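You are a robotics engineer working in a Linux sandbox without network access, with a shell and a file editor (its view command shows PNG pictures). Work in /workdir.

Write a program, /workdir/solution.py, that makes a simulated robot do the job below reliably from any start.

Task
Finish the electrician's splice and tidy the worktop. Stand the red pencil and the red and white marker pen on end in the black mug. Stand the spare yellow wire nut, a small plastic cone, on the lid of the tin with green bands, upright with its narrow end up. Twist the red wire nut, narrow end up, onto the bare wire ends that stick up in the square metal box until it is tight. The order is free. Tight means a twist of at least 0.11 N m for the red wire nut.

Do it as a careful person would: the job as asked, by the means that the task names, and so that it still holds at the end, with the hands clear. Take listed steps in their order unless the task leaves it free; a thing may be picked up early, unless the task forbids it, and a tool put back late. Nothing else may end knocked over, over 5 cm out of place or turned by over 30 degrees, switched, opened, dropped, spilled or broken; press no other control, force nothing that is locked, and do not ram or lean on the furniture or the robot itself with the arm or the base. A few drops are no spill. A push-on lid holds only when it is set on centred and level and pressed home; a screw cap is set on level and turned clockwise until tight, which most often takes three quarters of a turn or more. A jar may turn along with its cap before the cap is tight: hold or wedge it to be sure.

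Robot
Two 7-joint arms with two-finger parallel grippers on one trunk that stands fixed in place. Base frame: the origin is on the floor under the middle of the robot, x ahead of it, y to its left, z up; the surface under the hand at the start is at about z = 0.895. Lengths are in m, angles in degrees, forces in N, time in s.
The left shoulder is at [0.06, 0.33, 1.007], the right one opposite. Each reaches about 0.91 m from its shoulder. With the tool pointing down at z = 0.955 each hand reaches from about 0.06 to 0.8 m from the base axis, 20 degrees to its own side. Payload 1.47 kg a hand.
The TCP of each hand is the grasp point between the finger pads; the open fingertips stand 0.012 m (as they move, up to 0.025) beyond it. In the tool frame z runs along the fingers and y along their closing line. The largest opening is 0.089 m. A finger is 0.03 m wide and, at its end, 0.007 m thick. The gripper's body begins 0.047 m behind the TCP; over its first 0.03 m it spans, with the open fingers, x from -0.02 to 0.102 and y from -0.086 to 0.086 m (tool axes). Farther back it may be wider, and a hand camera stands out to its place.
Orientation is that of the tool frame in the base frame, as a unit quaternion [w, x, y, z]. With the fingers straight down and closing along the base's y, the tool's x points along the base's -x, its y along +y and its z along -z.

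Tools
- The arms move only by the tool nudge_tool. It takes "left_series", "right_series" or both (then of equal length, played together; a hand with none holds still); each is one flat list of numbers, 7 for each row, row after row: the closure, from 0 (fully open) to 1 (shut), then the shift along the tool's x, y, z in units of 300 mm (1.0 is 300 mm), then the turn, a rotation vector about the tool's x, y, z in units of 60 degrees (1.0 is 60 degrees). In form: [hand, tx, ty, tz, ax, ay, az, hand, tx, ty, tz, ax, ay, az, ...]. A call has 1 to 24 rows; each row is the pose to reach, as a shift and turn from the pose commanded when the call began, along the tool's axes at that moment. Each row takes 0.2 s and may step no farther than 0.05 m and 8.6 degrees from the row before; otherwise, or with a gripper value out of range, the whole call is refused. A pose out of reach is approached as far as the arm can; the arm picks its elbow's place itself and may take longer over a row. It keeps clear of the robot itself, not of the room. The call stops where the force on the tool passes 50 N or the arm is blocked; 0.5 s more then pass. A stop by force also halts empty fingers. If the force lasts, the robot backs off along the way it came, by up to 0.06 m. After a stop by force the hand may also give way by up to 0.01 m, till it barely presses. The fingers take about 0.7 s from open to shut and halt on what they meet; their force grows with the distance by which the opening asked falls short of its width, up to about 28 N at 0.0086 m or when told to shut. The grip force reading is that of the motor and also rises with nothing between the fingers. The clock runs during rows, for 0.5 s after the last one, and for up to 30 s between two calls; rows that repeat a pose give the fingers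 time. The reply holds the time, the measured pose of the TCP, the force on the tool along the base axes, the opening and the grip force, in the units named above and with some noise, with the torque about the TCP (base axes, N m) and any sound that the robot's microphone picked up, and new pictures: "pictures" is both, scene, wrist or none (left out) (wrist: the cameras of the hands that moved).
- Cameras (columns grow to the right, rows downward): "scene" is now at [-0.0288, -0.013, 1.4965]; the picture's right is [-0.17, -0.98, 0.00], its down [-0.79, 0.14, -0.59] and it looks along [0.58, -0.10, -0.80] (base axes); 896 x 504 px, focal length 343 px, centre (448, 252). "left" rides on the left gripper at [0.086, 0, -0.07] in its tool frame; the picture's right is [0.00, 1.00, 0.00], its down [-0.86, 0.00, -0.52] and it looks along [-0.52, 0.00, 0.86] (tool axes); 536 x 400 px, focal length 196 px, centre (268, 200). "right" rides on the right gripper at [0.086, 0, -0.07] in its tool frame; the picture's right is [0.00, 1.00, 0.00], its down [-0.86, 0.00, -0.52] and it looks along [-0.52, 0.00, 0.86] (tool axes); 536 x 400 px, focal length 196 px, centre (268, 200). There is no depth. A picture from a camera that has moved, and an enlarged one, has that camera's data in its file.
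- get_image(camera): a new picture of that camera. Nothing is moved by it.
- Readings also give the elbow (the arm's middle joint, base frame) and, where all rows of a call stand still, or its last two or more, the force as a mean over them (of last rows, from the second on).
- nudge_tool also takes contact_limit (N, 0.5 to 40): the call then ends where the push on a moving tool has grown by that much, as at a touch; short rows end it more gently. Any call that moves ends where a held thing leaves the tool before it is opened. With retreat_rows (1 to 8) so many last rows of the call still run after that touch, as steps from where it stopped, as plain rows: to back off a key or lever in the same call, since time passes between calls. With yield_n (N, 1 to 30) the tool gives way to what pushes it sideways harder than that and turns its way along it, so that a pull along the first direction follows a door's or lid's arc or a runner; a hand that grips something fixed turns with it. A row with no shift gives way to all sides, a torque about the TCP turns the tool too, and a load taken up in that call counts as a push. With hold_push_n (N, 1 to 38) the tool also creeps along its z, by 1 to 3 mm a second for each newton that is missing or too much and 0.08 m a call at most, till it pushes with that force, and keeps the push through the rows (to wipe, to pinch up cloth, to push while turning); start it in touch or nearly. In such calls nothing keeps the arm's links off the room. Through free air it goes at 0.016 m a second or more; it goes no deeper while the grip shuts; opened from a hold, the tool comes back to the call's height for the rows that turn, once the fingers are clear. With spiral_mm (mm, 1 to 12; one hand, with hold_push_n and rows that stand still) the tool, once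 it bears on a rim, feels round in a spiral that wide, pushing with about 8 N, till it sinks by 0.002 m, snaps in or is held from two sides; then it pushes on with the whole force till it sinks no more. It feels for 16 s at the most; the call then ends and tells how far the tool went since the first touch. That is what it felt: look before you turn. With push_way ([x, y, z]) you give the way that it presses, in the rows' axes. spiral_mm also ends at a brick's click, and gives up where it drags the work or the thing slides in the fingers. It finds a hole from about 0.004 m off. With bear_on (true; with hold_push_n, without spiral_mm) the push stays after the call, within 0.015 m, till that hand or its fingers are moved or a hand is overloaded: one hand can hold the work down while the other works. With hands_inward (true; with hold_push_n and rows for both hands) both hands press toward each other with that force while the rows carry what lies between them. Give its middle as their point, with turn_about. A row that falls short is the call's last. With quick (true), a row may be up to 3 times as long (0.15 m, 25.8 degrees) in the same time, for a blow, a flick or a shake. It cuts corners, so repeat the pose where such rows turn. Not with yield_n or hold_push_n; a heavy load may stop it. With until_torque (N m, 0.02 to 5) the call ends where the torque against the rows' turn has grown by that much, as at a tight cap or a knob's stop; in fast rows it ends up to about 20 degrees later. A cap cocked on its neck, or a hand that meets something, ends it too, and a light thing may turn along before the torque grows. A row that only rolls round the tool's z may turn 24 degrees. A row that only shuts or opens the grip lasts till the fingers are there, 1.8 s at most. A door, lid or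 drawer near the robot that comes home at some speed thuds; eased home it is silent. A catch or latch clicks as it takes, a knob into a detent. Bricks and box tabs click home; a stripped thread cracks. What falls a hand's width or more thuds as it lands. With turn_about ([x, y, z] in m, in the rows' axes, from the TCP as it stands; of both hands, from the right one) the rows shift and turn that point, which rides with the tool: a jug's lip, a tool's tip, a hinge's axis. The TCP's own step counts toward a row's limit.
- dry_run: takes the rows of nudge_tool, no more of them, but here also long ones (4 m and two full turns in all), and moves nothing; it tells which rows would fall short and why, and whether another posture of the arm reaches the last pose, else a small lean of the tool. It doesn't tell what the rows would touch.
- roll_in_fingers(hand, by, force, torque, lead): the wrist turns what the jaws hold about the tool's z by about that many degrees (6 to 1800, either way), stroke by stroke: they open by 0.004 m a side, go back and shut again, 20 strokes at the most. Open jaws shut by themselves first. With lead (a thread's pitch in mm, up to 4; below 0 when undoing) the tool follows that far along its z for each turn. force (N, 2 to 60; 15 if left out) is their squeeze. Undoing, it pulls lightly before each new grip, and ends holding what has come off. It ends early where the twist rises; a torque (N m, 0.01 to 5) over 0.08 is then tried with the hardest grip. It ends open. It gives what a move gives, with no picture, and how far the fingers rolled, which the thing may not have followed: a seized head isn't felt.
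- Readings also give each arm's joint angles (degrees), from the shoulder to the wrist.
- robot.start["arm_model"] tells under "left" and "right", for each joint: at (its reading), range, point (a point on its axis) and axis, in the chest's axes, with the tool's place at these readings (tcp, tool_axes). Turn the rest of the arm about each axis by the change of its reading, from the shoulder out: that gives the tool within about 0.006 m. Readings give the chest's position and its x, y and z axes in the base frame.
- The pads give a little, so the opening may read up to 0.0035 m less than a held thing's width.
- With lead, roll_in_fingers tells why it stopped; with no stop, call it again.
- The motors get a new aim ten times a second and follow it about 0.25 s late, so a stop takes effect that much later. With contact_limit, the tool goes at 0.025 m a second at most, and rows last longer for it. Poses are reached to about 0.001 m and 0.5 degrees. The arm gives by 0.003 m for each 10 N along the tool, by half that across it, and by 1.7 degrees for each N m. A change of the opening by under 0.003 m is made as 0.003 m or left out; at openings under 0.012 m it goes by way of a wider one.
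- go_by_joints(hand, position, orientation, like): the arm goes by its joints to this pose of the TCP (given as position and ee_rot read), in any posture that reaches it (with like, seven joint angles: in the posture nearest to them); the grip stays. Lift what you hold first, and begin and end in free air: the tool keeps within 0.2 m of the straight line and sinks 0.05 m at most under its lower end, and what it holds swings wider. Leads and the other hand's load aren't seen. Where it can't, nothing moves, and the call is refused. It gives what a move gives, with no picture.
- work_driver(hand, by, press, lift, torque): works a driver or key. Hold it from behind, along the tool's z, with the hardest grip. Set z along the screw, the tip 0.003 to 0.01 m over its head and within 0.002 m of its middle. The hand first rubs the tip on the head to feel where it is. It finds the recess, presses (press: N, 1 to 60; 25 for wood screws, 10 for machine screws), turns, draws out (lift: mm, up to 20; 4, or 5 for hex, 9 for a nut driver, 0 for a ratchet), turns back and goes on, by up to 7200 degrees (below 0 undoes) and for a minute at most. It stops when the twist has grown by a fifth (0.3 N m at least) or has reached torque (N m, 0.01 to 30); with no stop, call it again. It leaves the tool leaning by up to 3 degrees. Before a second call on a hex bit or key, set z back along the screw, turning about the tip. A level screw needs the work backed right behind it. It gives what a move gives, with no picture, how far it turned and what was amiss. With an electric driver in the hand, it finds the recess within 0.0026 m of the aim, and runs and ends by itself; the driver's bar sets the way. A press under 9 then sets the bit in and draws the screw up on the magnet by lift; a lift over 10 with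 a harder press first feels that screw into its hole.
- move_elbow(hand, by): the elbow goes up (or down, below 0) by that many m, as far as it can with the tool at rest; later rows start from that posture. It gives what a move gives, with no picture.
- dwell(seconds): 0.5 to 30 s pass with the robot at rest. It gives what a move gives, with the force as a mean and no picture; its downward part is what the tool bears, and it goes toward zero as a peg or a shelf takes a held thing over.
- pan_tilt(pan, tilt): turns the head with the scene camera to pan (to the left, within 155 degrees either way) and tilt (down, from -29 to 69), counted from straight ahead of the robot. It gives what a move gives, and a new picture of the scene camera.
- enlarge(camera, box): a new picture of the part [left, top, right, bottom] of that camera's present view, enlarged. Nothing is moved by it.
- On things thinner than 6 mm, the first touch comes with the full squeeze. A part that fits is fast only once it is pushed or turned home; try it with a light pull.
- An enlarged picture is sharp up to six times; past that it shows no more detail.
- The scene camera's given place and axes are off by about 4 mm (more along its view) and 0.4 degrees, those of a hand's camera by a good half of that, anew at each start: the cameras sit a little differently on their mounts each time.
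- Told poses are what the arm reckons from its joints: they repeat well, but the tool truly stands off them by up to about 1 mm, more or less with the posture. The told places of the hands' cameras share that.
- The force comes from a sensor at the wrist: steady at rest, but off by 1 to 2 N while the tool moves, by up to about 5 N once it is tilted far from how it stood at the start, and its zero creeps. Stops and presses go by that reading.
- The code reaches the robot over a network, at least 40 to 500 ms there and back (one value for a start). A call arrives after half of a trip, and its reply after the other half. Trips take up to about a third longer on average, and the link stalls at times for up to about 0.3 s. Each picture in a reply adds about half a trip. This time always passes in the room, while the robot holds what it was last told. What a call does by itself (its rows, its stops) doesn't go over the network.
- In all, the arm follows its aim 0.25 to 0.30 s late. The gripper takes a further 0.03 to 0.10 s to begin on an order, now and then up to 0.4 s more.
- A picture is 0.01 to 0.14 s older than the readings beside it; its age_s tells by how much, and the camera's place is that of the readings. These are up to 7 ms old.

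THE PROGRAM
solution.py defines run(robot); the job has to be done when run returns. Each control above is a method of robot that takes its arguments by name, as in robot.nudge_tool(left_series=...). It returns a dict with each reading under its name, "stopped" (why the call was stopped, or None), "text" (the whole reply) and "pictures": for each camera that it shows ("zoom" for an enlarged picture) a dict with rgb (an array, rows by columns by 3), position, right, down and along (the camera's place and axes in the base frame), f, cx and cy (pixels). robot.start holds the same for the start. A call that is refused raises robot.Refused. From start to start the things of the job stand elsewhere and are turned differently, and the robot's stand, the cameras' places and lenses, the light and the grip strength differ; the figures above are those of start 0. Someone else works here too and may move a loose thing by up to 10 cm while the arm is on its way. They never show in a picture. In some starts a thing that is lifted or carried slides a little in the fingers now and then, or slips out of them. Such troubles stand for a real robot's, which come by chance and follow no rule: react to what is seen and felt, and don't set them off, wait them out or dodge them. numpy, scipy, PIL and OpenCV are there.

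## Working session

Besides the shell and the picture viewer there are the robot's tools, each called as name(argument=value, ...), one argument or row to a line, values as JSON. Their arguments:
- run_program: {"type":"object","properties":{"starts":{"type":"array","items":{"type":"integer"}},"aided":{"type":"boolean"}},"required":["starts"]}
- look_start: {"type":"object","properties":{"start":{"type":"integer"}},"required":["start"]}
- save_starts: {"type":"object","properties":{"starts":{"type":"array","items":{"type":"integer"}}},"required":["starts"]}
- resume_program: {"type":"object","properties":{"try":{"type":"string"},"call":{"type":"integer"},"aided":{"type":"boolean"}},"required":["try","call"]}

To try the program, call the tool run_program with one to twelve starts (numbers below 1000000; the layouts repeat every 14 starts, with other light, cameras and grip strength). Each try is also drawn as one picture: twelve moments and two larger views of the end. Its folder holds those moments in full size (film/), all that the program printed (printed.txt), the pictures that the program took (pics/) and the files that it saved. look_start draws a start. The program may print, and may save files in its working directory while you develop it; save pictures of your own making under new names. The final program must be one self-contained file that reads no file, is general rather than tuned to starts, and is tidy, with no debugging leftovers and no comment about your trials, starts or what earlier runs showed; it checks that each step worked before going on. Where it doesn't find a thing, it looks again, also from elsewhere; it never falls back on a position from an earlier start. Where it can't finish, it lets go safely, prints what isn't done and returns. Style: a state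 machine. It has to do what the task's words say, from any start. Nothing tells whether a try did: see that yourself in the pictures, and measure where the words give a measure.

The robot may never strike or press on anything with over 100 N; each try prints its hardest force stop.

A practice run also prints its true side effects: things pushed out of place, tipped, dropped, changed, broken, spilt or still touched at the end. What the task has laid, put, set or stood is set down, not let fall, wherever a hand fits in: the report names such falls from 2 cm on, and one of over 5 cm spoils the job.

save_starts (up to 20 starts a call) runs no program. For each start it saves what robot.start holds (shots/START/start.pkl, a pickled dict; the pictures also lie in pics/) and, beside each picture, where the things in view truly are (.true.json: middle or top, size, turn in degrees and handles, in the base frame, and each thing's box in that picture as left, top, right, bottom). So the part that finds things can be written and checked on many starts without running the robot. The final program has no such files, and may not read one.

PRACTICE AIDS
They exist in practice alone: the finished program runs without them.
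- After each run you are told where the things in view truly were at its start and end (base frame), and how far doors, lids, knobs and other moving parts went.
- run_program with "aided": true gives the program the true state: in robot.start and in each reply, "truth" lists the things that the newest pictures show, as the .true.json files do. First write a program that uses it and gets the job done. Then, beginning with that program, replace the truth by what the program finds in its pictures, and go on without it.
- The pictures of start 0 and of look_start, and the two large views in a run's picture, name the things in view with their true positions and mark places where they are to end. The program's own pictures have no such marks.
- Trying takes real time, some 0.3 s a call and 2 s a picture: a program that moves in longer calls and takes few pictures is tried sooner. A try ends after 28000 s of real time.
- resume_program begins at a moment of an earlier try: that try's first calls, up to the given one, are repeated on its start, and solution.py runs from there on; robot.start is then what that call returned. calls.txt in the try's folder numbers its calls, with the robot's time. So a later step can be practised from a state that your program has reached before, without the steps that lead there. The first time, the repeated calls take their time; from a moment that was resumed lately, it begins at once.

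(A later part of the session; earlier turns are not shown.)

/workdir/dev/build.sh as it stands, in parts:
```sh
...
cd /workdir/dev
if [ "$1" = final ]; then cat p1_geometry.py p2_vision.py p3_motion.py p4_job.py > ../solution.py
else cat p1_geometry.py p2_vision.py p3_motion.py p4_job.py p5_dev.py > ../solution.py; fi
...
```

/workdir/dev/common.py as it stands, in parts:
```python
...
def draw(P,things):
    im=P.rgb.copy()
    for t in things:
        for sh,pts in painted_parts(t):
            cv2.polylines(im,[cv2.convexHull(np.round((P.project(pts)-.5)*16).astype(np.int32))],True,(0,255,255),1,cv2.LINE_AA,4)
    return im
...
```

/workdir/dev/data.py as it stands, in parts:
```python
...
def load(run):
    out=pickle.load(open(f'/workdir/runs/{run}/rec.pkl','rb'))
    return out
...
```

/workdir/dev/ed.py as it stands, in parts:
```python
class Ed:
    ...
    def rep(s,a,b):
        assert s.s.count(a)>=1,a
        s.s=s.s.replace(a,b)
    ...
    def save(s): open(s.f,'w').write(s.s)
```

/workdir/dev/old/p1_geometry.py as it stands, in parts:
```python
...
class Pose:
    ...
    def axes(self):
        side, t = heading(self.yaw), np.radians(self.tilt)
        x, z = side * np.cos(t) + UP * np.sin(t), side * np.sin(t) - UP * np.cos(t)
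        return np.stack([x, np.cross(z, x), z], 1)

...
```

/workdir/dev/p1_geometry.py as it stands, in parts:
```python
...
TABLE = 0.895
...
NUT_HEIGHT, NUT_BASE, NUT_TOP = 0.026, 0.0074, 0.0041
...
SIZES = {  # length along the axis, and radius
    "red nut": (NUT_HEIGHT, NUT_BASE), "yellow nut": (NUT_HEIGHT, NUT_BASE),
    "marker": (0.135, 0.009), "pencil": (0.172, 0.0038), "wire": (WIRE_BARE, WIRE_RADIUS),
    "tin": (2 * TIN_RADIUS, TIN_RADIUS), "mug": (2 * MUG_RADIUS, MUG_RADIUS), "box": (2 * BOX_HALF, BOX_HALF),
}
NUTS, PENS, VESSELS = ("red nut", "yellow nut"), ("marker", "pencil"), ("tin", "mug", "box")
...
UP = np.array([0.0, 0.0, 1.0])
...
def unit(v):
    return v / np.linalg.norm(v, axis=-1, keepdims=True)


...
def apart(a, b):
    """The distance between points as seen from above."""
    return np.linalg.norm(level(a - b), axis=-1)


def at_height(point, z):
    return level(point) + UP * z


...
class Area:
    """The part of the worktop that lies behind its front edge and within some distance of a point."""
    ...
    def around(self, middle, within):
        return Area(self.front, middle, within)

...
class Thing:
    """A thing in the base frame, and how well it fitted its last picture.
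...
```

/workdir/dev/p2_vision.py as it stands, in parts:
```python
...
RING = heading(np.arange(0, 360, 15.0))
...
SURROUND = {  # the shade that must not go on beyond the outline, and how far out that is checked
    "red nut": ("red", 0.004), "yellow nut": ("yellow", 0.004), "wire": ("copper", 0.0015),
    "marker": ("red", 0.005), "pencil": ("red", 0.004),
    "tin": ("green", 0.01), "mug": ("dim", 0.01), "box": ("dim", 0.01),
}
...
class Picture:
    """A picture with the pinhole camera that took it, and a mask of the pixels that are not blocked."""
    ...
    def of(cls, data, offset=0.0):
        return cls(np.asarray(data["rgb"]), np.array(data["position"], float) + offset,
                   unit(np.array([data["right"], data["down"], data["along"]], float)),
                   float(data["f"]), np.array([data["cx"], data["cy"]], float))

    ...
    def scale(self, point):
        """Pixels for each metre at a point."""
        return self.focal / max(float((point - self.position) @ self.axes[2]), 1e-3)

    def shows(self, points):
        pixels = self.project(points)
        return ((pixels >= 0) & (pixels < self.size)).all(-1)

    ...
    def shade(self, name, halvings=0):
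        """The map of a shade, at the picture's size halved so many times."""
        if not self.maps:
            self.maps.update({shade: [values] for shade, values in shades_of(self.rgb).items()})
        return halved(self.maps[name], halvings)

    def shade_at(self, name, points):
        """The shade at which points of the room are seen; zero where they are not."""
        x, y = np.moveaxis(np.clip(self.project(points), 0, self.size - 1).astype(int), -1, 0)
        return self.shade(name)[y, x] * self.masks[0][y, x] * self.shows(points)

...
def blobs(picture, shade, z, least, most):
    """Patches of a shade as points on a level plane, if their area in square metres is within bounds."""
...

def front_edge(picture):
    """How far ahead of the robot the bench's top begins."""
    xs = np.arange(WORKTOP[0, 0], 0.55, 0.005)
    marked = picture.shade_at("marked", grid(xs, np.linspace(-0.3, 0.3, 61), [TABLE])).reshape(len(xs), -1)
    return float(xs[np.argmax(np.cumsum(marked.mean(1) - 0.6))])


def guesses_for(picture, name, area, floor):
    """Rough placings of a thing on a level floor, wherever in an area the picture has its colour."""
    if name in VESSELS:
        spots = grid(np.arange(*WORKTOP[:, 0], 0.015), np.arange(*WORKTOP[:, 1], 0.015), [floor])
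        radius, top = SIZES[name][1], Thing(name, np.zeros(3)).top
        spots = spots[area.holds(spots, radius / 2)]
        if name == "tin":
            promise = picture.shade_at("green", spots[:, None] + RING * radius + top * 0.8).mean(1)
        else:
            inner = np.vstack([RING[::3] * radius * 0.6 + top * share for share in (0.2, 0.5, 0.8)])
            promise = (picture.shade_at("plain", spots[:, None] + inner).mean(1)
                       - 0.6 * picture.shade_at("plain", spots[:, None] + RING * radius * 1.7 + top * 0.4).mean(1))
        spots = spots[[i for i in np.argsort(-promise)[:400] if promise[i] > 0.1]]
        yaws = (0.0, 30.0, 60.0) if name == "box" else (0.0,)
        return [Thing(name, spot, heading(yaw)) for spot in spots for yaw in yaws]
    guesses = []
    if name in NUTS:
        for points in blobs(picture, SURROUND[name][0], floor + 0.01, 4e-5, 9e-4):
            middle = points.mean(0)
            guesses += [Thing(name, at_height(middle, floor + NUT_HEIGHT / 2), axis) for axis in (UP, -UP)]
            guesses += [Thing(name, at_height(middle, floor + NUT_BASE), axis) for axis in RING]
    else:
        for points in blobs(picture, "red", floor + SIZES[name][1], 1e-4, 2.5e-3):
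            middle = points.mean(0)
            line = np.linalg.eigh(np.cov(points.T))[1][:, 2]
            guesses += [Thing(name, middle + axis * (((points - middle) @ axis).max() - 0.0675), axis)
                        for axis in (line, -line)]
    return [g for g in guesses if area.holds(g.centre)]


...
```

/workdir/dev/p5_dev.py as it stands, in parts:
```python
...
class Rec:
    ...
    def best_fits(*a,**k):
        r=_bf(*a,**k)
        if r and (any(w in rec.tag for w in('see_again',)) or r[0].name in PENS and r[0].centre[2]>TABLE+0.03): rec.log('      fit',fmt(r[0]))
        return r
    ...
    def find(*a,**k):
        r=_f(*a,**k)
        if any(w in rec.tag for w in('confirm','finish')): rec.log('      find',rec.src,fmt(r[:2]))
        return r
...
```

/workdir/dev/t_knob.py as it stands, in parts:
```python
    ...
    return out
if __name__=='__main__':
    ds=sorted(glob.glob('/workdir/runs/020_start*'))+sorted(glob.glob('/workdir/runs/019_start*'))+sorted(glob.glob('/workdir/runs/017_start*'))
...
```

```bash
cd /workdir/dev && cat p3_motion.py
```

```text
# ------------------------------------------------------------------- motion

class Link:
    """Passes calls to the robot and keeps its newest readings."""

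    def __init__(self, robot):
        self.robot, self.readings = robot, dict(robot.start)

    def call(self, name, **arguments):
        try:
            reply = getattr(self.robot, name)(**arguments)
        except self.robot.Refused as refusal:
            raise Trouble(f"{name} was refused: {refusal}") from refusal
        self.readings.update(reply)
        return reply


class Arm:
    """One arm: its readings, the grasp of what it holds, and the ways in which the job moves it."""

    ROWS, ROW_SHIFT, ROW_TURN = 24, 0.3, 60.0
    STEP, TURN_STEP = 0.02, 7.0
    STILL = (np.zeros(3), np.zeros(3))

    def __init__(self, link, side):
        self.link, self.side = link, side
        self.model = Kinematics(link.readings["arm_model"][side], np.array(link.readings["chest position"]))
        self.closure = float(np.clip(1 - self.width / FULL_OPENING, 0, 1))
        sign = 1 if side == "left" else -1
        self.parking = Pose.facing(-10.0 * sign).shifted([0.25, 0.62 * sign, 1.22])
        self.load = None

    def read(self, name):
        return np.array(self.link.readings[f"{self.side}_{name}"], float)

    @property
    def width(self):
        return float(self.read("width"))

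    @property
    def joints(self):
        return self.read("joint angles")

    @property
    def pose(self):
        return Pose(self.read("position"), Rotation.from_quat(np.roll(self.read("ee_rot"), -1)).as_matrix())

    def rows(self, rows, **options):
        """Plays rows of shift and turn along the tool's axes; returns why it stopped, if it did."""
        series = [float(v) for shift, spin in rows
                  for v in (self.closure, *np.divide(shift, self.ROW_SHIFT), *np.divide(spin, self.ROW_TURN))]
        return self.link.call("nudge_tool", **{f"{self.side}_series": series}, **options)["stopped"]

    def head_for(self, goal, step, **options):
        """Goes straight toward a pose, as far as one call takes it; returns why it stopped, if it did."""
        shift, spin = self.pose.to_tool(goal.position), self.pose.spin_to(goal)
        count = int(max(np.linalg.norm(shift) / step, np.linalg.norm(spin) / self.TURN_STEP)) + 1
        shares = [*np.linspace(0, 1, count + 1)[1:], 1.0][:self.ROWS]
        return self.rows([(shift * s, spin * s) for s in shares], **options)

    def move(self, goal, within=0.002, step=STEP, **options):
        """Goes straight to a pose and checks that it arrives."""
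        for _ in range(4):
            stopped = self.head_for(goal, step, **options)
            if stopped:
                raise Trouble(f"the {self.side} hand was stopped: {stopped}")
            if self.pose.miss(goal) < within:
                return
        if self.pose.miss(goal) > 2 * within + 0.002:
            raise Trouble(f"the {self.side} hand fell short of its place")

    def feel(self, shift, force=2.0, step=0.002):
        """Creeps along a shift until it touches something; tells whether it did."""
        goal = self.pose.shifted(shift)
        for _ in range(int(np.linalg.norm(shift) / step / self.ROWS) + 1):
            if self.head_for(goal, step, contact_limit=force):
                return True
        return False

    def open_to(self, opening):
        self.closure = float(np.clip(1 - opening / FULL_OPENING, 0, 1))
        self.rows([self.STILL] * 2)

    def swing(self, joints, splits=2):
        """Goes to a posture by the joints; where the robot declines that, by halves, and at last straight."""
        pose = self.model.shape(joints)[0]
        quaternion = np.roll(Rotation.from_matrix(pose.axes).as_quat(), 1)
        try:
            stopped = self.link.call("go_by_joints", hand=self.side, position=pose.position.tolist(),
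                                     orientation=quaternion.tolist(), like=joints.tolist())["stopped"]
        except Trouble:
            if not splits:
                return self.move(pose, 0.01)
            self.swing((self.joints + joints) / 2, splits - 1)
            return self.swing(joints, splits - 1)
        if stopped:
            raise Trouble(f"the {self.side} arm was stopped: {stopped}")


# ----------------------------------------------------------------- planning

@dataclass
class Grasp:
    """Where the hand shuts on a thing; the thing, and the way along it that is to point up, are in the tool frame."""
    pose: Pose
    opening: float
    held: Thing
    up: np.ndarray
    cost: float = 0.0
    stands: bool = True  # whether the hand can stand the thing up, or only lay it down
    misses: int = 0  # how often its delivery has failed

    @property
    def name(self):
        return self.held.name

    @property
    def foot(self):
        return self.held.centre - self.up * self.held.length / 2

    def carried(self, pose):
        return Thing(self.name, pose.to_base(self.held.centre), pose.axes @ self.held.axis)

    @property
    def was_upright(self):
        return self.carried(self.pose).upright

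    @property
    def footprint(self):
        """Points under and closely round the open fingertips."""
        aside = self.opening / 2 + np.linspace(-0.003, 0.012, 6)
        return self.pose.to_base(grid(np.linspace(-0.017, 0.017, 9), [*aside, *-aside], [finger_reach(self.opening)]))

    def standing(self, foot, yaw, lean=0.0):
        """The tool pose that stands the thing on a point, leaning away from the hand."""
        tilt = np.degrees(np.arctan2(self.up[0], -self.up[2]))
        return Pose.facing(yaw, tilt - np.sign(tilt) * lean).with_point(self.foot, foot)


def hover(pose, height=0.045):
    return pose.shifted(UP * height)


def cheapest(options, default=(np.inf, None)):
    """Of tuples that begin with a cost, the one that costs least."""
    return min(options, key=lambda option: option[0], default=default)


class Planner:
    """Chooses viewpoints, grasps, places and routes that are in reach and keep clear of the known things."""

    CRUISE = 0.135  # above the table, for whatever travels far
    LINK_RADIUS, ELBOW_ROOM = 0.055, 0.17  # of a link; between the middles of two parts of the robot
    MAST = grid([-0.03], [0.0], np.arange(0.9, 1.55, 0.05))
    EYE = np.array([0.086, 0.0, -0.07])  # the hand's camera in the tool frame
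    SWING = np.array([45.0, 45, 45, 45, 60, 60, 100])  # the most that each joint turns in one call
    HOLD = {"marker": 0.052, "pencil": 0.056, "red nut": 0.007, "yellow nut": 0.007}  # from a lying thing's middle

    def __init__(self, things, arms):
        self.things, self.rest_of_robot, self.front = things, {}, WORKTOP[0, 0]
        for arm, other in itertools.permutations(arms):
            parked = other.model.shape(other.model.posture(other.parking)[0])
            self.rest_of_robot[arm] = np.vstack([self.MAST, other.model.shoulder, self.spine(parked)])

    @staticmethod
    def spine(shape):
        """Points along the middle of a whole arm, down to the TCP."""
        pose, links = shape
        return np.vstack([links, pose.to_base(np.outer(np.linspace(-0.2, 0.0, 5), UP))])

    def others(self, *names):
        return [thing for name, thing in self.things.items() if name not in names]

    @staticmethod
    def gap(points, things):
        return np.min([t.distance(points).min(-1) for t in things] + [np.ones(points.shape[:-2])], 0)

    def clearance(self, arm, shapes, opening, things, load=None):
        """For each shape of an arm, the least gap that arm, hand and load leave while the other arm is parked."""
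        hand = hand_points(round(opening, 3))
        fingers, body = (np.array([pose.to_base(points) for pose, _ in shapes]) for points in hand)
        links = np.array([points for _, points in shapes])
        gaps = [self.gap(fingers, things), self.gap(body, things), body[..., 2].min(1) - TABLE,
                np.minimum(self.gap(links, things), links[..., 2].min(1) - TABLE) - self.LINK_RADIUS,
                [cdist(self.spine(shape), self.rest_of_robot[arm]).min() - self.ELBOW_ROOM for shape in shapes]]
        if load:
            shaft = np.linspace(*load.held.ends, 12)
            gaps.append(self.gap(np.array([pose.to_base(shaft) for pose, _ in shapes]), things) - load.held.radius)
        return np.min(gaps, 0)

    def cost(self, arm, poses, opening, things, room=0.025, load=None):
        """How strained the arm is and how short of room in the worst of the poses; infinite if one can't be taken."""
        shapes, strains = [], []
        for pose in poses:
            joints, strain = arm.model.posture(pose)
            if joints is None:
                return np.inf
            shapes.append(arm.model.shape(joints))
            strains.append(strain)
        gap = self.clearance(arm, shapes, opening, things, load).min()
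        return np.inf if gap < 0.001 else max(strains) + 6 * max(0.0, 1 - gap / room) ** 2

    def viewpoint(self, arm, spot, name, slant, side):
        """The cost and the pose from which the hand's camera best looks at a spot, slanting by about so much.

        A side of 1 or -1 asks for a look from that side. A load is kept over the bench.
        """
        blockers, options = [t for t in self.others(name) if t.name in VESSELS], []
        twists = side * np.array([60, 90, 120]) if side else (0, 45, -45, 90, -90, 135, -135)
        for twist, more, height in itertools.product(twists, (0, -10, 12, 25), (0.28, 0.36)):
            yaw = arm.model.outward(spot) + twist
            eye = at_height(spot, TABLE) + height * (UP - heading(yaw) * np.tan(np.radians(slant + more)))
            pose = Pose.facing(yaw, 15 + slant + more).with_point(self.EYE, eye)
            cost = self.cost(arm, [pose], arm.width, self.others(), 0.04, arm.load)
            if np.isfinite(cost):
                cost += 10 * hidden(eye, at_height(spot, TABLE + 0.01) + RING[::3] * 0.015, blockers)
                cost += 30 * max(0.0, self.front + 0.12 - pose.position[0]) if arm.load else 0.0
                options.append((cost + (more / 12) ** 2 + abs(twist) / 200 + 20 * (height - 0.28), pose))
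        return cheapest(options)

    def route(self, arm, goal):
        """Postures on a clear way to a pose, each near enough to the one before to be reached in one swing."""
        start, (end, _) = arm.joints, arm.model.posture(goal)
        if end is None:
            raise Trouble(f"the place is out of the {arm.side} hand's reach")
        things = self.others(arm.load.name if arm.load else None)
        lowest = np.vstack([*hand_points(round(arm.width, 3)), *([arm.load.held.ends] if arm.load else [])])

        def raised(joints, height):
            pose = arm.model.shape(joints)[0]
            lift = TABLE + height - pose.to_base(lowest)[:, 2].min()
            inward = unit(level(arm.model.shoulder - pose.position))
            options = [(*arm.model.posture(pose.shifted(UP * lift + inward * pull), joints), pull)
                       for pull in np.arange(0, 0.2, 0.025)] if lift > 0.01 else []
            best = min(options, key=lambda option: max(option[1], 4.0) + option[2], default=[None])[0]
            return [] if best is None else [best]

        def spaced(stops, step):
            return [q for a, b in zip(stops, stops[1:])
                    for q in np.linspace(a, b, int(max(abs(b - a) / step)) + 2)[1:]]

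        def risk(stops):
            shapes = [arm.model.shape(q) for q in [start, *spaced(stops, self.SWING / 14)]]
            gaps = self.clearance(arm, shapes, arm.width, things, arm.load)
            if gaps.min() < min(gaps[0], gaps[-1], 0.006) - 0.002:
                return np.inf
            points = np.array([pose.to_base(lowest) for pose, _ in shapes])
            gone, left = (np.linalg.norm(points - ends, axis=2).max(1) for ends in (points[0], points[-1]))
            wanted = np.minimum(0.035, np.minimum(gaps[0] + 0.15 * gone, gaps[-1] + 0.15 * left))
            aside = np.minimum(apart(points, points[0]), apart(points, points[-1]))
            floor = TABLE + np.clip(2 * aside, 0.005, self.CRUISE)
            return 100 * (wanted - gaps).max() + 30 * max(0.0, (floor - points[..., 2]).max())

        best, best_cost = None, np.inf
        for height in (0.0, *(self.CRUISE + np.arange(0.01, 0.2, 0.04))):
            first, last = raised(start, height), raised(end, height)
            for stops in {len(a) + 2 * len(b): [start, *a, *b, end] for a in ([], first) for b in ([], last)}.values():
                cost = risk(stops) + 0.15 * len(stops) + height
                if cost < best_cost:
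                    best, best_cost = stops, cost
            if best_cost < 0.7 + height:
                break
        if best is None:
            raise Trouble(f"no clear way for the {arm.side} hand")
        return spaced(best, self.SWING)

    @staticmethod
    def grasp(thing, point, yaw, tilt, up, **marks):
        """The grasp that has a point of the thing in the middle of what the pads cover at its height."""
        endwise = abs(thing.axis @ heading(yaw + 90.0)) > 0.7
        opening = (thing.length if endwise else 2 * thing.radius) + 0.022
        depth = point[2] - thing.bottom - (0.005 if thing.upright else 0.0)
        side, t = np.sign(tilt) or 1.0, np.radians(max(abs(tilt), 0.01))
        middle = (min(depth / np.tan(t), 2 * FINGER_HALF / np.cos(t) - depth * np.tan(t)) - depth * np.tan(t)) / 2
        corner = point - side * middle * heading(yaw) - depth * UP
        pose = Pose.facing(yaw, tilt).with_point([-side * FINGER_HALF, 0, finger_reach(opening)], corner)
        held = Thing(thing.name, pose.to_tool(thing.centre), thing.axis @ pose.axes)
        return Grasp(pose, opening, held, up @ pose.axes, **marks)

    def grasp_like(self, grasp, thing):
        """The grasp of the same kind for the thing as it is now seen."""
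        before = grasp.carried(grasp.pose)
        axis = thing.axis * np.sign(thing.axis @ before.axis)
        yaw = grasp.pose.yaw + (0.0 if thing.upright else bearing(axis) - bearing(before.axis))
        pose = Pose.facing(yaw, grasp.pose.tilt).with_point(grasp.held.centre, thing.centre)
        return replace(grasp, pose=pose)

    def grasps(self, arm, thing):
        """The possible grasps of a thing.

        A lying one is taken by the end that is to be on top. For a fallen nut in a tight spot there are also
        grasps that only serve to lay it down where there is more room.
        """
        if thing.upright:
            tilts = (30, -15) if thing.fallen else (0,) if thing.name == "red nut" else (0, 15, 30, -15)
            found = [self.grasp(thing, thing.centre, yaw, tilt, UP, stands=not thing.fallen)
                     for yaw in range(0, 360, 15) for tilt in tilts]
        else:
            ups, tilts = (([thing.axis], (-30, -20, 55, 65)) if thing.fallen
                          else ([thing.axis, -thing.axis], (-25, -10, 10, 25, 35, 45, 55)))
            found = [self.grasp(thing, thing.centre + up * self.HOLD[thing.name], bearing(-up * tilt), tilt, up)
                     for up in ups for tilt in tilts]
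            ways = grid(range(0, 360, 90), (-20, 0, 20), (-15, 0, 15), (-0.01, 0, 0.01)) if thing.fallen else []
            for side, skew, tilt, shift in ways:
                yaw = bearing(thing.axis) + side + skew
                found.append(self.grasp(thing, thing.centre + heading(yaw) * shift, yaw, tilt, UP,
                                        cost=60 * abs(shift) + abs(skew) / 40, stands=False))
        things = self.others(thing.name, "tin" if thing.bottom > TABLE + TIN_HEIGHT / 2 else None)
        best_tilt, leeway = (40, 50) if thing.name in PENS else (0, 90 if thing.fallen else 25)
        for grasp in found:
            grasp.cost += ((grasp.pose.tilt - best_tilt) / leeway) ** 2
            grasp.cost += self.cost(arm, [grasp.pose, hover(grasp.pose)], grasp.opening, things)
        return [grasp for grasp in found if np.isfinite(grasp.cost)]

    def on_tin(self, arm, grasp):
        """The cost and the pose that stands the held nut in the middle of the tin's lid."""
        poses = [grasp.standing(self.things["tin"].top, yaw) for yaw in range(0, 360, 15)]
        things = self.others(grasp.name, "tin")
        return cheapest((self.cost(arm, [p, hover(p)], grasp.opening, things), p) for p in poses)

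    def on_wire(self, arm, grasp, stroke):
        """The cost and the first pose of the best clockwise stroke that twists the held nut on the wire."""
        wire, things = self.things["box"].top, self.others(grasp.name, "box")
        yaws = arm.model.outward(wire) + np.arange(140.0, -141.0, -10.0)
        poses = [grasp.standing(wire - UP * 0.01, yaw) for yaw in yaws]
        costs = [self.cost(arm, [p, hover(p)], grasp.opening, things) for p in poses]
        span = int(stroke / 10) + 1
        return cheapest((max(costs[i:i + span]), poses[i]) for i in range(len(poses) - span + 1))

    def in_mug(self, arm, grasp, step=10, shun=()):
        """The cost and the poses, over the mug and in it, that stand the held pen on its floor."""
        mug, things = self.things["mug"], self.others(grasp.name)
        inside = [t for t in things if t.name in PENS and mug_holds(mug, t)]
        floor = mug.centre + UP * MUG_FLOOR
        rise = max([mug.top[2]] + [t.ends[:, 2].max() for t in inside]) + 0.025 - floor[2]
        offsets = np.vstack([np.zeros(3), *(RING * r for r in (0.007, 0.013, 0.019))])
        offsets = offsets[[all(apart(floor + o, spot) > 0.012 for spot in shun) for o in offsets]]
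        best = (np.inf, None, None)
        for yaw, lean in itertools.product(range(0, 360, step), (0, 10, 16)):
            pose = grasp.standing(floor, yaw, lean)
            axis = pose.axes @ grasp.up
            feet, way_up = floor - level(axis) * MUG_HEIGHT / 2 + offsets, axis * rise / axis[2]
            rooms = self.gap(feet[:, None] + np.linspace(0, way_up, 20), [mug, *inside]) - grasp.held.radius
            pose = pose.shifted(feet[rooms.argmax()] - floor)
            above = pose.shifted(way_up)
            cost = 150 * max(0.0, 0.014 - rooms.max()) + (pose.tilt / 70) ** 4 + (0.0 if lean or inside else 1.0)
            if cost < best[0]:
                cost += self.cost(arm, [pose, above], grasp.opening, things, 0.018)
            if cost < best[0]:
                best = (cost, above, pose)
        return best

    def at_rest(self, arm, grasp, spot):
        """The cost and the pose that puts the held thing down on a spot: a nut standing if it can be, else lying."""
        if grasp.name in NUTS and grasp.stands:
            lean = 0 if -30 < grasp.standing(spot, 0).tilt < 65 else 8  # keeps the camera and the wrist off the table
            poses = [grasp.standing(spot, yaw, lean) for yaw in range(0, 360, 30)]
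        else:
            tilt = grasp.pose.tilt - (np.copysign(55, grasp.pose.tilt) if grasp.was_upright else 0)
            poses = [Pose.facing(yaw, tilt).with_point(grasp.held.centre, spot + UP * grasp.held.radius)
                     for yaw in range(0, 360, 10)]
            poses = [pose for pose in poses if grasp.name in NUTS or abs(grasp.carried(pose).axis[0]) > 0.92]
        things, tips = self.others(grasp.name), hand_points(round(2 * grasp.held.radius, 3))[0]
        poses = [hover(p, max(0.0, TABLE - p.to_base(tips)[:, 2].min())) for p in poses]
        return cheapest((self.cost(arm, [p, hover(p)], grasp.opening, things), p) for p in poses)
```

```bash
cd /workdir/dev && ls ../runs/023_start1013 ../runs/023_start1013/pics | head -30; cat ../runs/023_start1013/printed.txt; cat data.py | head -50; cat > t_1013.py <<'EOF'
from common import *
import json,glob
from PIL import Image
def P_of(path):
    d=json.load(open(path+'.json')); d['rgb']=np.array(Image.open(path+'.png').convert('RGB')); return Picture.of(d)
if __name__=='__main__':
    ims=[]
    for n in (189,192,202,206):
        P=P_of(f'/workdir/runs/023_start1013/pics/{n}_zoom')
        print(n,P.position,P.axes[2],[ (len(b)/P.scale(b.mean(0))**2*1e4,b.mean(0)*1000) for b in blobs(P,'yellow',TABLE+.01,4e-5,1e-2)])
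        F=find(P,'yellow nut',Area().around(np.array([.727,-.217,0]),.06))
        for f in F: print('   ',f.centre*1000,f.axis,round(f.score,2))
        ims.append(np.hstack([draw(P,F[:1]),(np.repeat(P.shade('yellow')[...,None],3,2)*255).astype(np.uint8)]))
    Image.fromarray(np.vstack(ims)).save('../v/v.png')
EOF
python3 t_1013.py
```

```text
../runs/023_start1013:
calls.txt
film
film.png
pics
printed.txt
solution.py

../runs/023_start1013/pics:
000_left.json
000_left.png
000_right.json
000_right.png
000_scene.json
000_scene.png
008_scene.json
008_scene.png
009_zoom.json
009_zoom.png
010_zoom.json
010_zoom.png
011_zoom.json
011_zoom.png
012_zoom.json
012_zoom.png
013_zoom.json
013_zoom.png
014_zoom.json
014_zoom.png
015_zoom.json
yellow nut: the right arm was stopped: stopped (right hand): the held thing left the tool; the commanded pose is now the measured one
yellow nut: the yellow nut is nowhere to be seen
yellow nut: the yellow nut is nowhere to be seen
yellow nut: the yellow nut is nowhere to be seen
Not done: the yellow wire nut does not stand on the tin.
import pickle,cv2,numpy as np,glob
def load(run):
    out=pickle.load(open(f'/workdir/runs/{run}/rec.pkl','rb'))
    return out
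def pic(e):
    d=dict(e['data']); d['rgb']=cv2.imdecode(np.frombuffer(d['png'],np.uint8),1)[...,::-1].copy(); return d
def show(items,out,cols=4,w=480):
    import sys; sys.path.insert(0,'/workdir/dev')
    from mont import mont
    ims=[]
    for im,label in items:
        im=np.ascontiguousarray(im[...,::-1]); s=w/im.shape[1]
        im=cv2.resize(im,None,fx=s,fy=s,interpolation=cv2.INTER_AREA if s<1 else cv2.INTER_CUBIC)
        cv2.putText(im,label,(3,14),0,0.45,(0,255,255),1); ims.append(im)
    mont(ims,out,cols,w,False)
189 [ 0.8 -0.2  1.2] [-0.3 -0.  -1. ] [(10.157369874862612, array([ 745.1, -227.3,  905. ]))]
192 [ 0.6 -0.1  1.2] [ 0.2 -0.1 -1. ] [(9.62488707786227, array([ 749.1, -231.3,  905. ]))]
202 [ 0.7 -0.4  1.2] [-0.3  0.  -1. ] [(13.053181008368714, array([ 744.1, -219.4,  905. ]))]
206 [ 0.7 -0.4  1.2] [-0.3  0.  -1. ] [(13.037962972803768, array([ 744.2, -219.4,  905. ]))]
```

View /workdir/v/v.png

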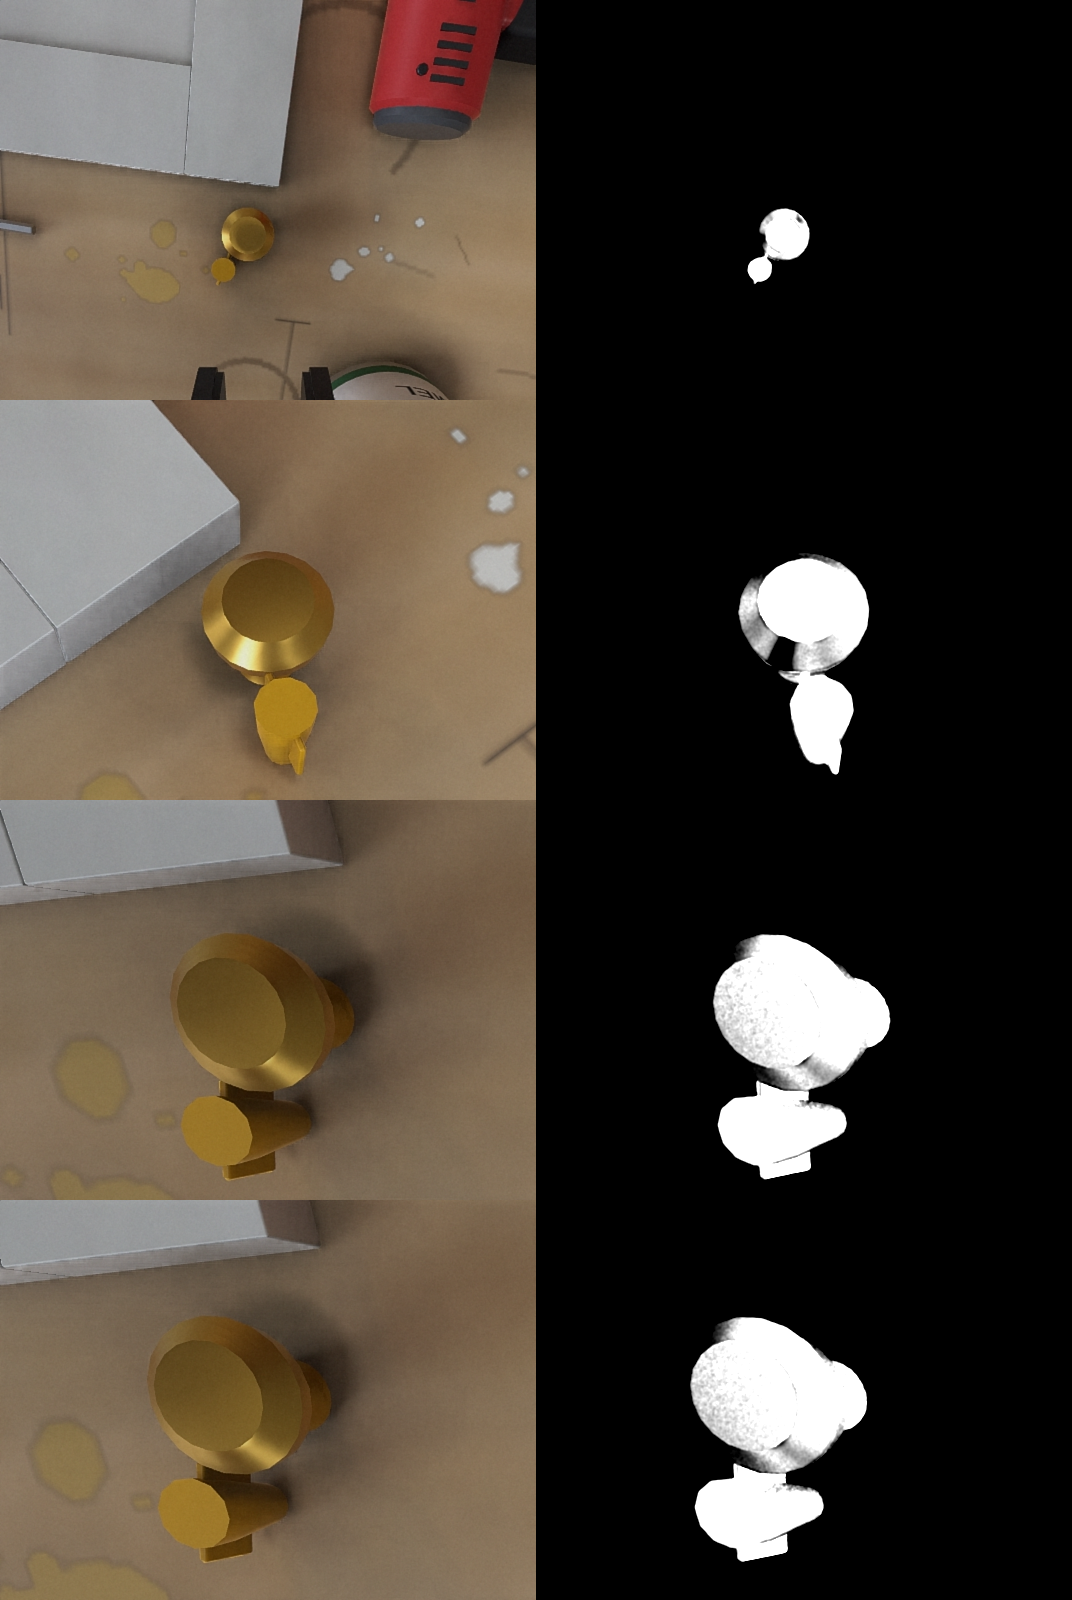

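```bash
cd /workdir/dev && cat ed.py && python3 - <<'EOF'
from ed import Ed
e=Ed('p2_vision.py')
e.rep('''    guesses = []
    if name in NUTS:
        for points in blobs(picture, SURROUND[name][0], floor + 0.01, 4e-5, 9e-4):
            middle = points.mean(0)
            guesses += [Thing(name, at_height(middle, floor + NUT_HEIGHT / 2), axis) for axis in (UP, -UP)]
            guesses += [Thing(name, at_height(middle, floor + NUT_BASE), axis) for axis in RING]
    else:
        for points in blobs(picture, "red", floor + SIZES[name][1], 1e-4, 2.5e-3):
            middle = points.mean(0)
            line = np.linalg.eigh(np.cov(points.T))[1][:, 2]
            guesses += [Thing(name, middle + axis * (((points - middle) @ axis).max() - 0.0675), axis)
                        for axis in (line, -line)]
    return''','''    guesses = []
    if name in NUTS:
        for points in blobs(picture, SURROUND[name][0], floor + 0.01, 4e-5, 2e-3):
            (first, axis), (second, _) = tips_of(points)
            joined = NUT_HEIGHT * 1.5 < apart(first, second) < 0.09  # it may touch something else of its colour
            for middle in [points.mean(0), *([first - axis * 0.01, second + axis * 0.01] if joined else [])]:
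                guesses += [Thing(name, at_height(middle, floor + NUT_HEIGHT / 2), way) for way in (UP, -UP)]
                guesses += [Thing(name, at_height(middle, floor + NUT_BASE), way) for way in RING]
    else:
        for points in blobs(picture, "red", floor + SIZES[name][1], 1e-4, 2.5e-3):
            guesses += [Thing(name, tip - axis * 0.0675, axis) for tip, axis in tips_of(points)]
    return''')
e.rep('''def front_edge(picture):''','''def tips_of(points):
    """The two ends of a patch's long axis, each with the way in which it points."""
    middle, line = points.mean(0), np.linalg.eigh(np.cov(points.T))[1][:, 2]
    return [(middle + axis * ((points - middle) @ axis).max(), axis) for axis in (line, -line)]


def front_edge(picture):''')
e.save()
EOF
python3 t_1013.py
```

```text
class Ed:
    def __init__(s,f): s.f=f; s.s=open(f).read()
    def rep(s,a,b):
        assert s.s.count(a)>=1,a
        s.s=s.s.replace(a,b)
    def between(s,a,b,new):
        i=s.s.index(a); j=s.s.index(b,i); s.s=s.s[:i]+new+s.s[j:]
    def save(s): open(s.f,'w').write(s.s)
189 [ 0.8 -0.2  1.2] [-0.3 -0.  -1. ] [(10.157369874862612, array([ 745.1, -227.3,  905. ]))]
    [ 724.3 -216.   908. ] [0. 0. 1.] 0.76
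    [ 727.8 -217.6  908. ] [ 0.  0. -1.] 0.73
    [ 754.4 -231.6  902.4] [-0.3 -1.   0. ] 0.54
    [ 754.4 -228.8  902.4] [-0.4  0.9  0. ] 0.53
    [ 756.3 -228.4  902.4] [ 0.7 -0.7  0. ] 0.52
    [ 755.6 -233.   902.4] [0.6 0.8 0. ] 0.52
192 [ 0.6 -0.1  1.2] [ 0.2 -0.1 -1. ] [(9.62488707786227, array([ 749.1, -231.3,  905. ]))]
    [ 731.7 -220.3  908. ] [0. 0. 1.] 0.64
    [ 728.9 -218.   908. ] [ 0.  0. -1.] 0.63
    [ 758.7 -240.4  902.4] [ 1. -0.  0.] 0.59
    [ 758.2 -240.1  902.4] [0.9 0.4 0. ] 0.59
    [ 757.2 -237.   902.4] [0. 1. 0.] 0.54
    [ 763.  -237.   902.4] [-0.1 -1.   0. ] 0.53
202 [ 0.7 -0.4  1.2] [-0.3  0.  -1. ] [(13.053181008368714, array([ 744.1, -219.4,  905. ]))]
    [ 727.5 -212.5  908. ] [0. 0. 1.] 0.53
    [ 756.  -227.4  902.4] [0.7 0.7 0. ] 0.53
    [ 727.6 -214.1  902.4] [ 0.1 -1.   0. ] 0.5
    [ 727.6 -207.1  902.4] [0.3 0.9 0. ] 0.45
    [ 725.  -207.   902.4] [-0.6  0.8  0. ] 0.41
    [ 724.2 -212.4  902.4] [-0.7 -0.7  0. ] 0.4
206 [ 0.7 -0.4  1.2] [-0.3  0.  -1. ] [(13.037962972803768, array([ 744.2, -219.4,  905. ]))]
    [ 727.7 -212.1  908. ] [0. 0. 1.] 0.62
    [ 727.6 -214.1  902.4] [ 0.1 -1.   0. ] 0.57
    [ 727.3 -207.1  902.4] [0.1 1.  0. ] 0.54
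    [ 755.5 -226.7  902.4] [0.8 0.7 0. ] 0.52
    [ 755.3 -228.6  902.4] [-0.6 -0.8  0. ] 0.51
    [ 725.2 -209.5  902.4] [-1.  0.  0.] 0.47
```

View /workdir/v/v.png

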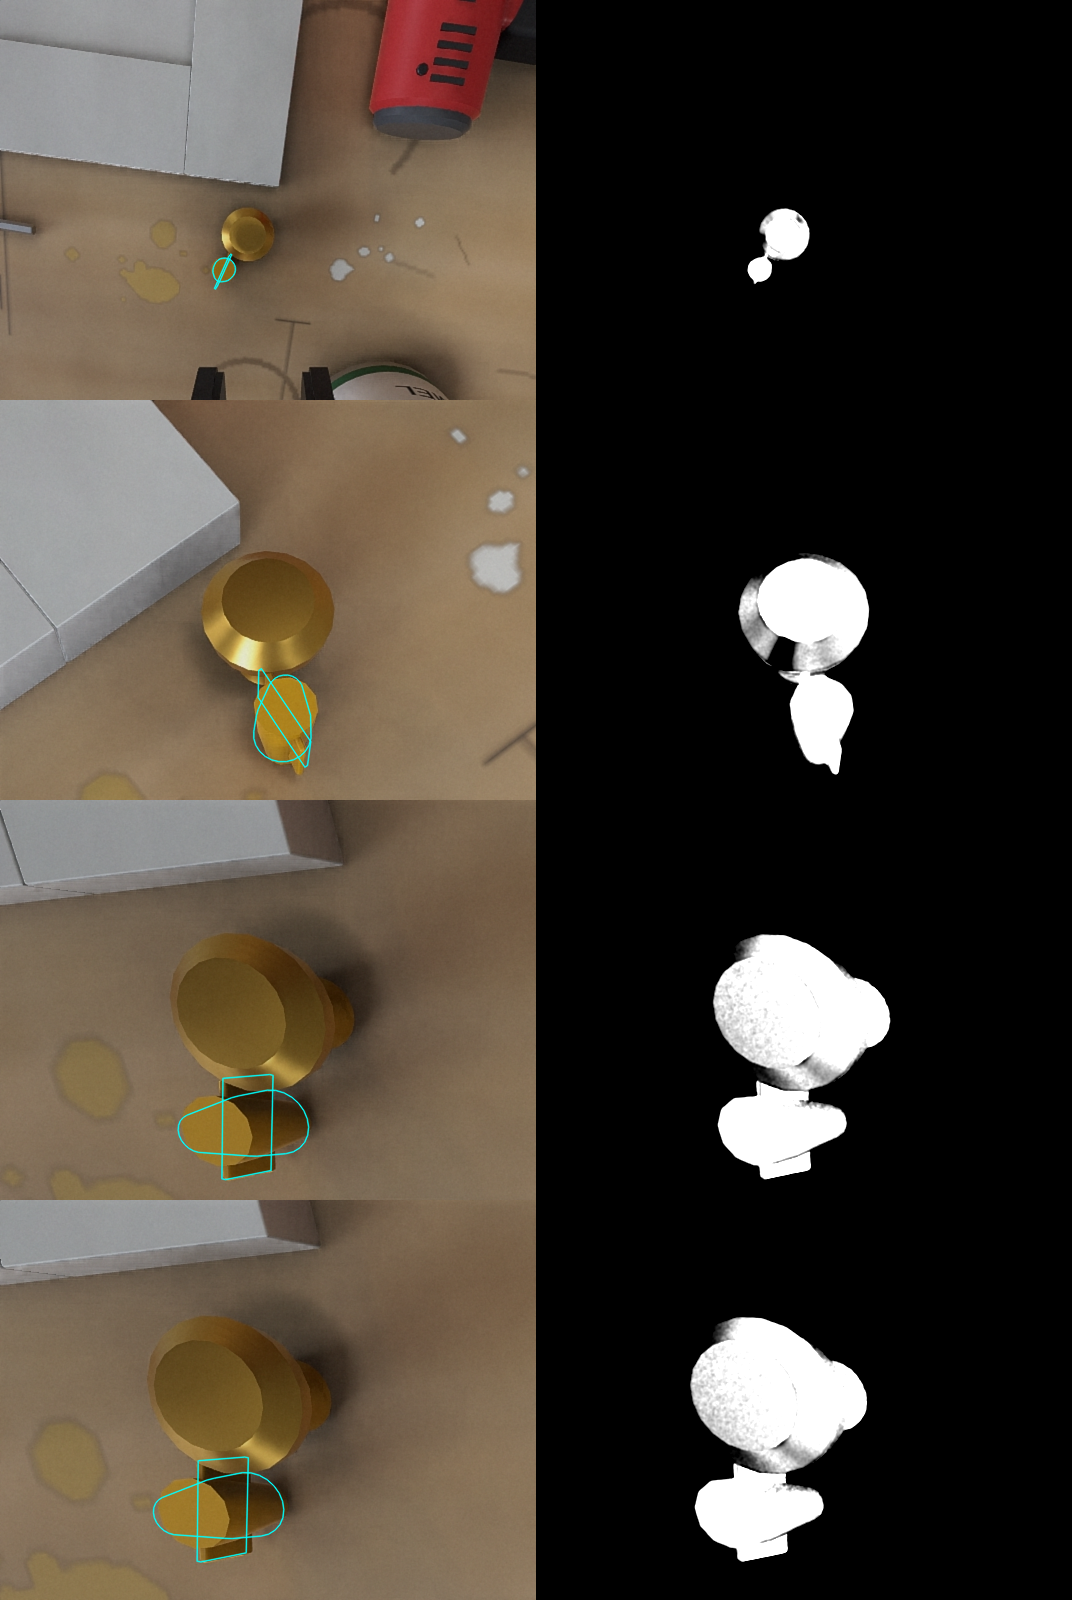

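```bash
cd /workdir/dev && cat > t_1013b.py <<'EOF'
from t_1013 import *
ims=[]
for n in (189,192,202,206):
    P=P_of(f'/workdir/runs/023_start1013/pics/{n}_zoom')
    for ax in (UP,-UP):
        g=[Thing('yellow nut',np.array([.727,-.217,.908])+s,ax) for s in np.vstack([np.zeros(3),RING[::3]*.003])]
        f=best_fits(P,g,count=1)[0]
        around=f.centre+np.vstack([RING*.019,RING*.024])
        print(n,ax[2],f.centre*1000,round(f.score,2),round(np.mean(P.shows(around)-.25*P.shade_at('marked',around)),2),round(.78+.22*unit(P.position-f.centre)[2]**2,2),P.scale(f.centre))
    ims.append(draw(P,[f]))
Image.fromarray(np.vstack([np.hstack(ims[:2]),np.hstack(ims[2:])])).save('../v/v.png')
EOF
python3 t_1013b.py
```

```text
189 1.0 [ 724.7 -215.9  908. ] 0.79 0.96 0.99 1533.0271390992975
189 -1.0 [ 727.8 -217.6  908. ] 0.77 0.95 0.99 1537.6839806675114
192 1.0 [ 731.9 -220.3  908. ] 0.7 0.92 0.96 4062.1223945869497
192 -1.0 [ 728.7 -217.9  908. ] 0.81 0.8 0.97 4075.4236538270347
202 1.0 [ 727.6 -212.6  908. ] 0.71 0.74 0.93 4448.0404644678565
202 -1.0 [ 727.6 -217.   908. ] 0.79 0.74 0.93 4450.156968300549
206 1.0 [ 727.6 -212.4  908. ] 0.72 0.87 0.93 4442.241946156729
206 -1.0 [ 727.6 -217.   908. ] 0.79 0.87 0.93 4444.450712259003
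```

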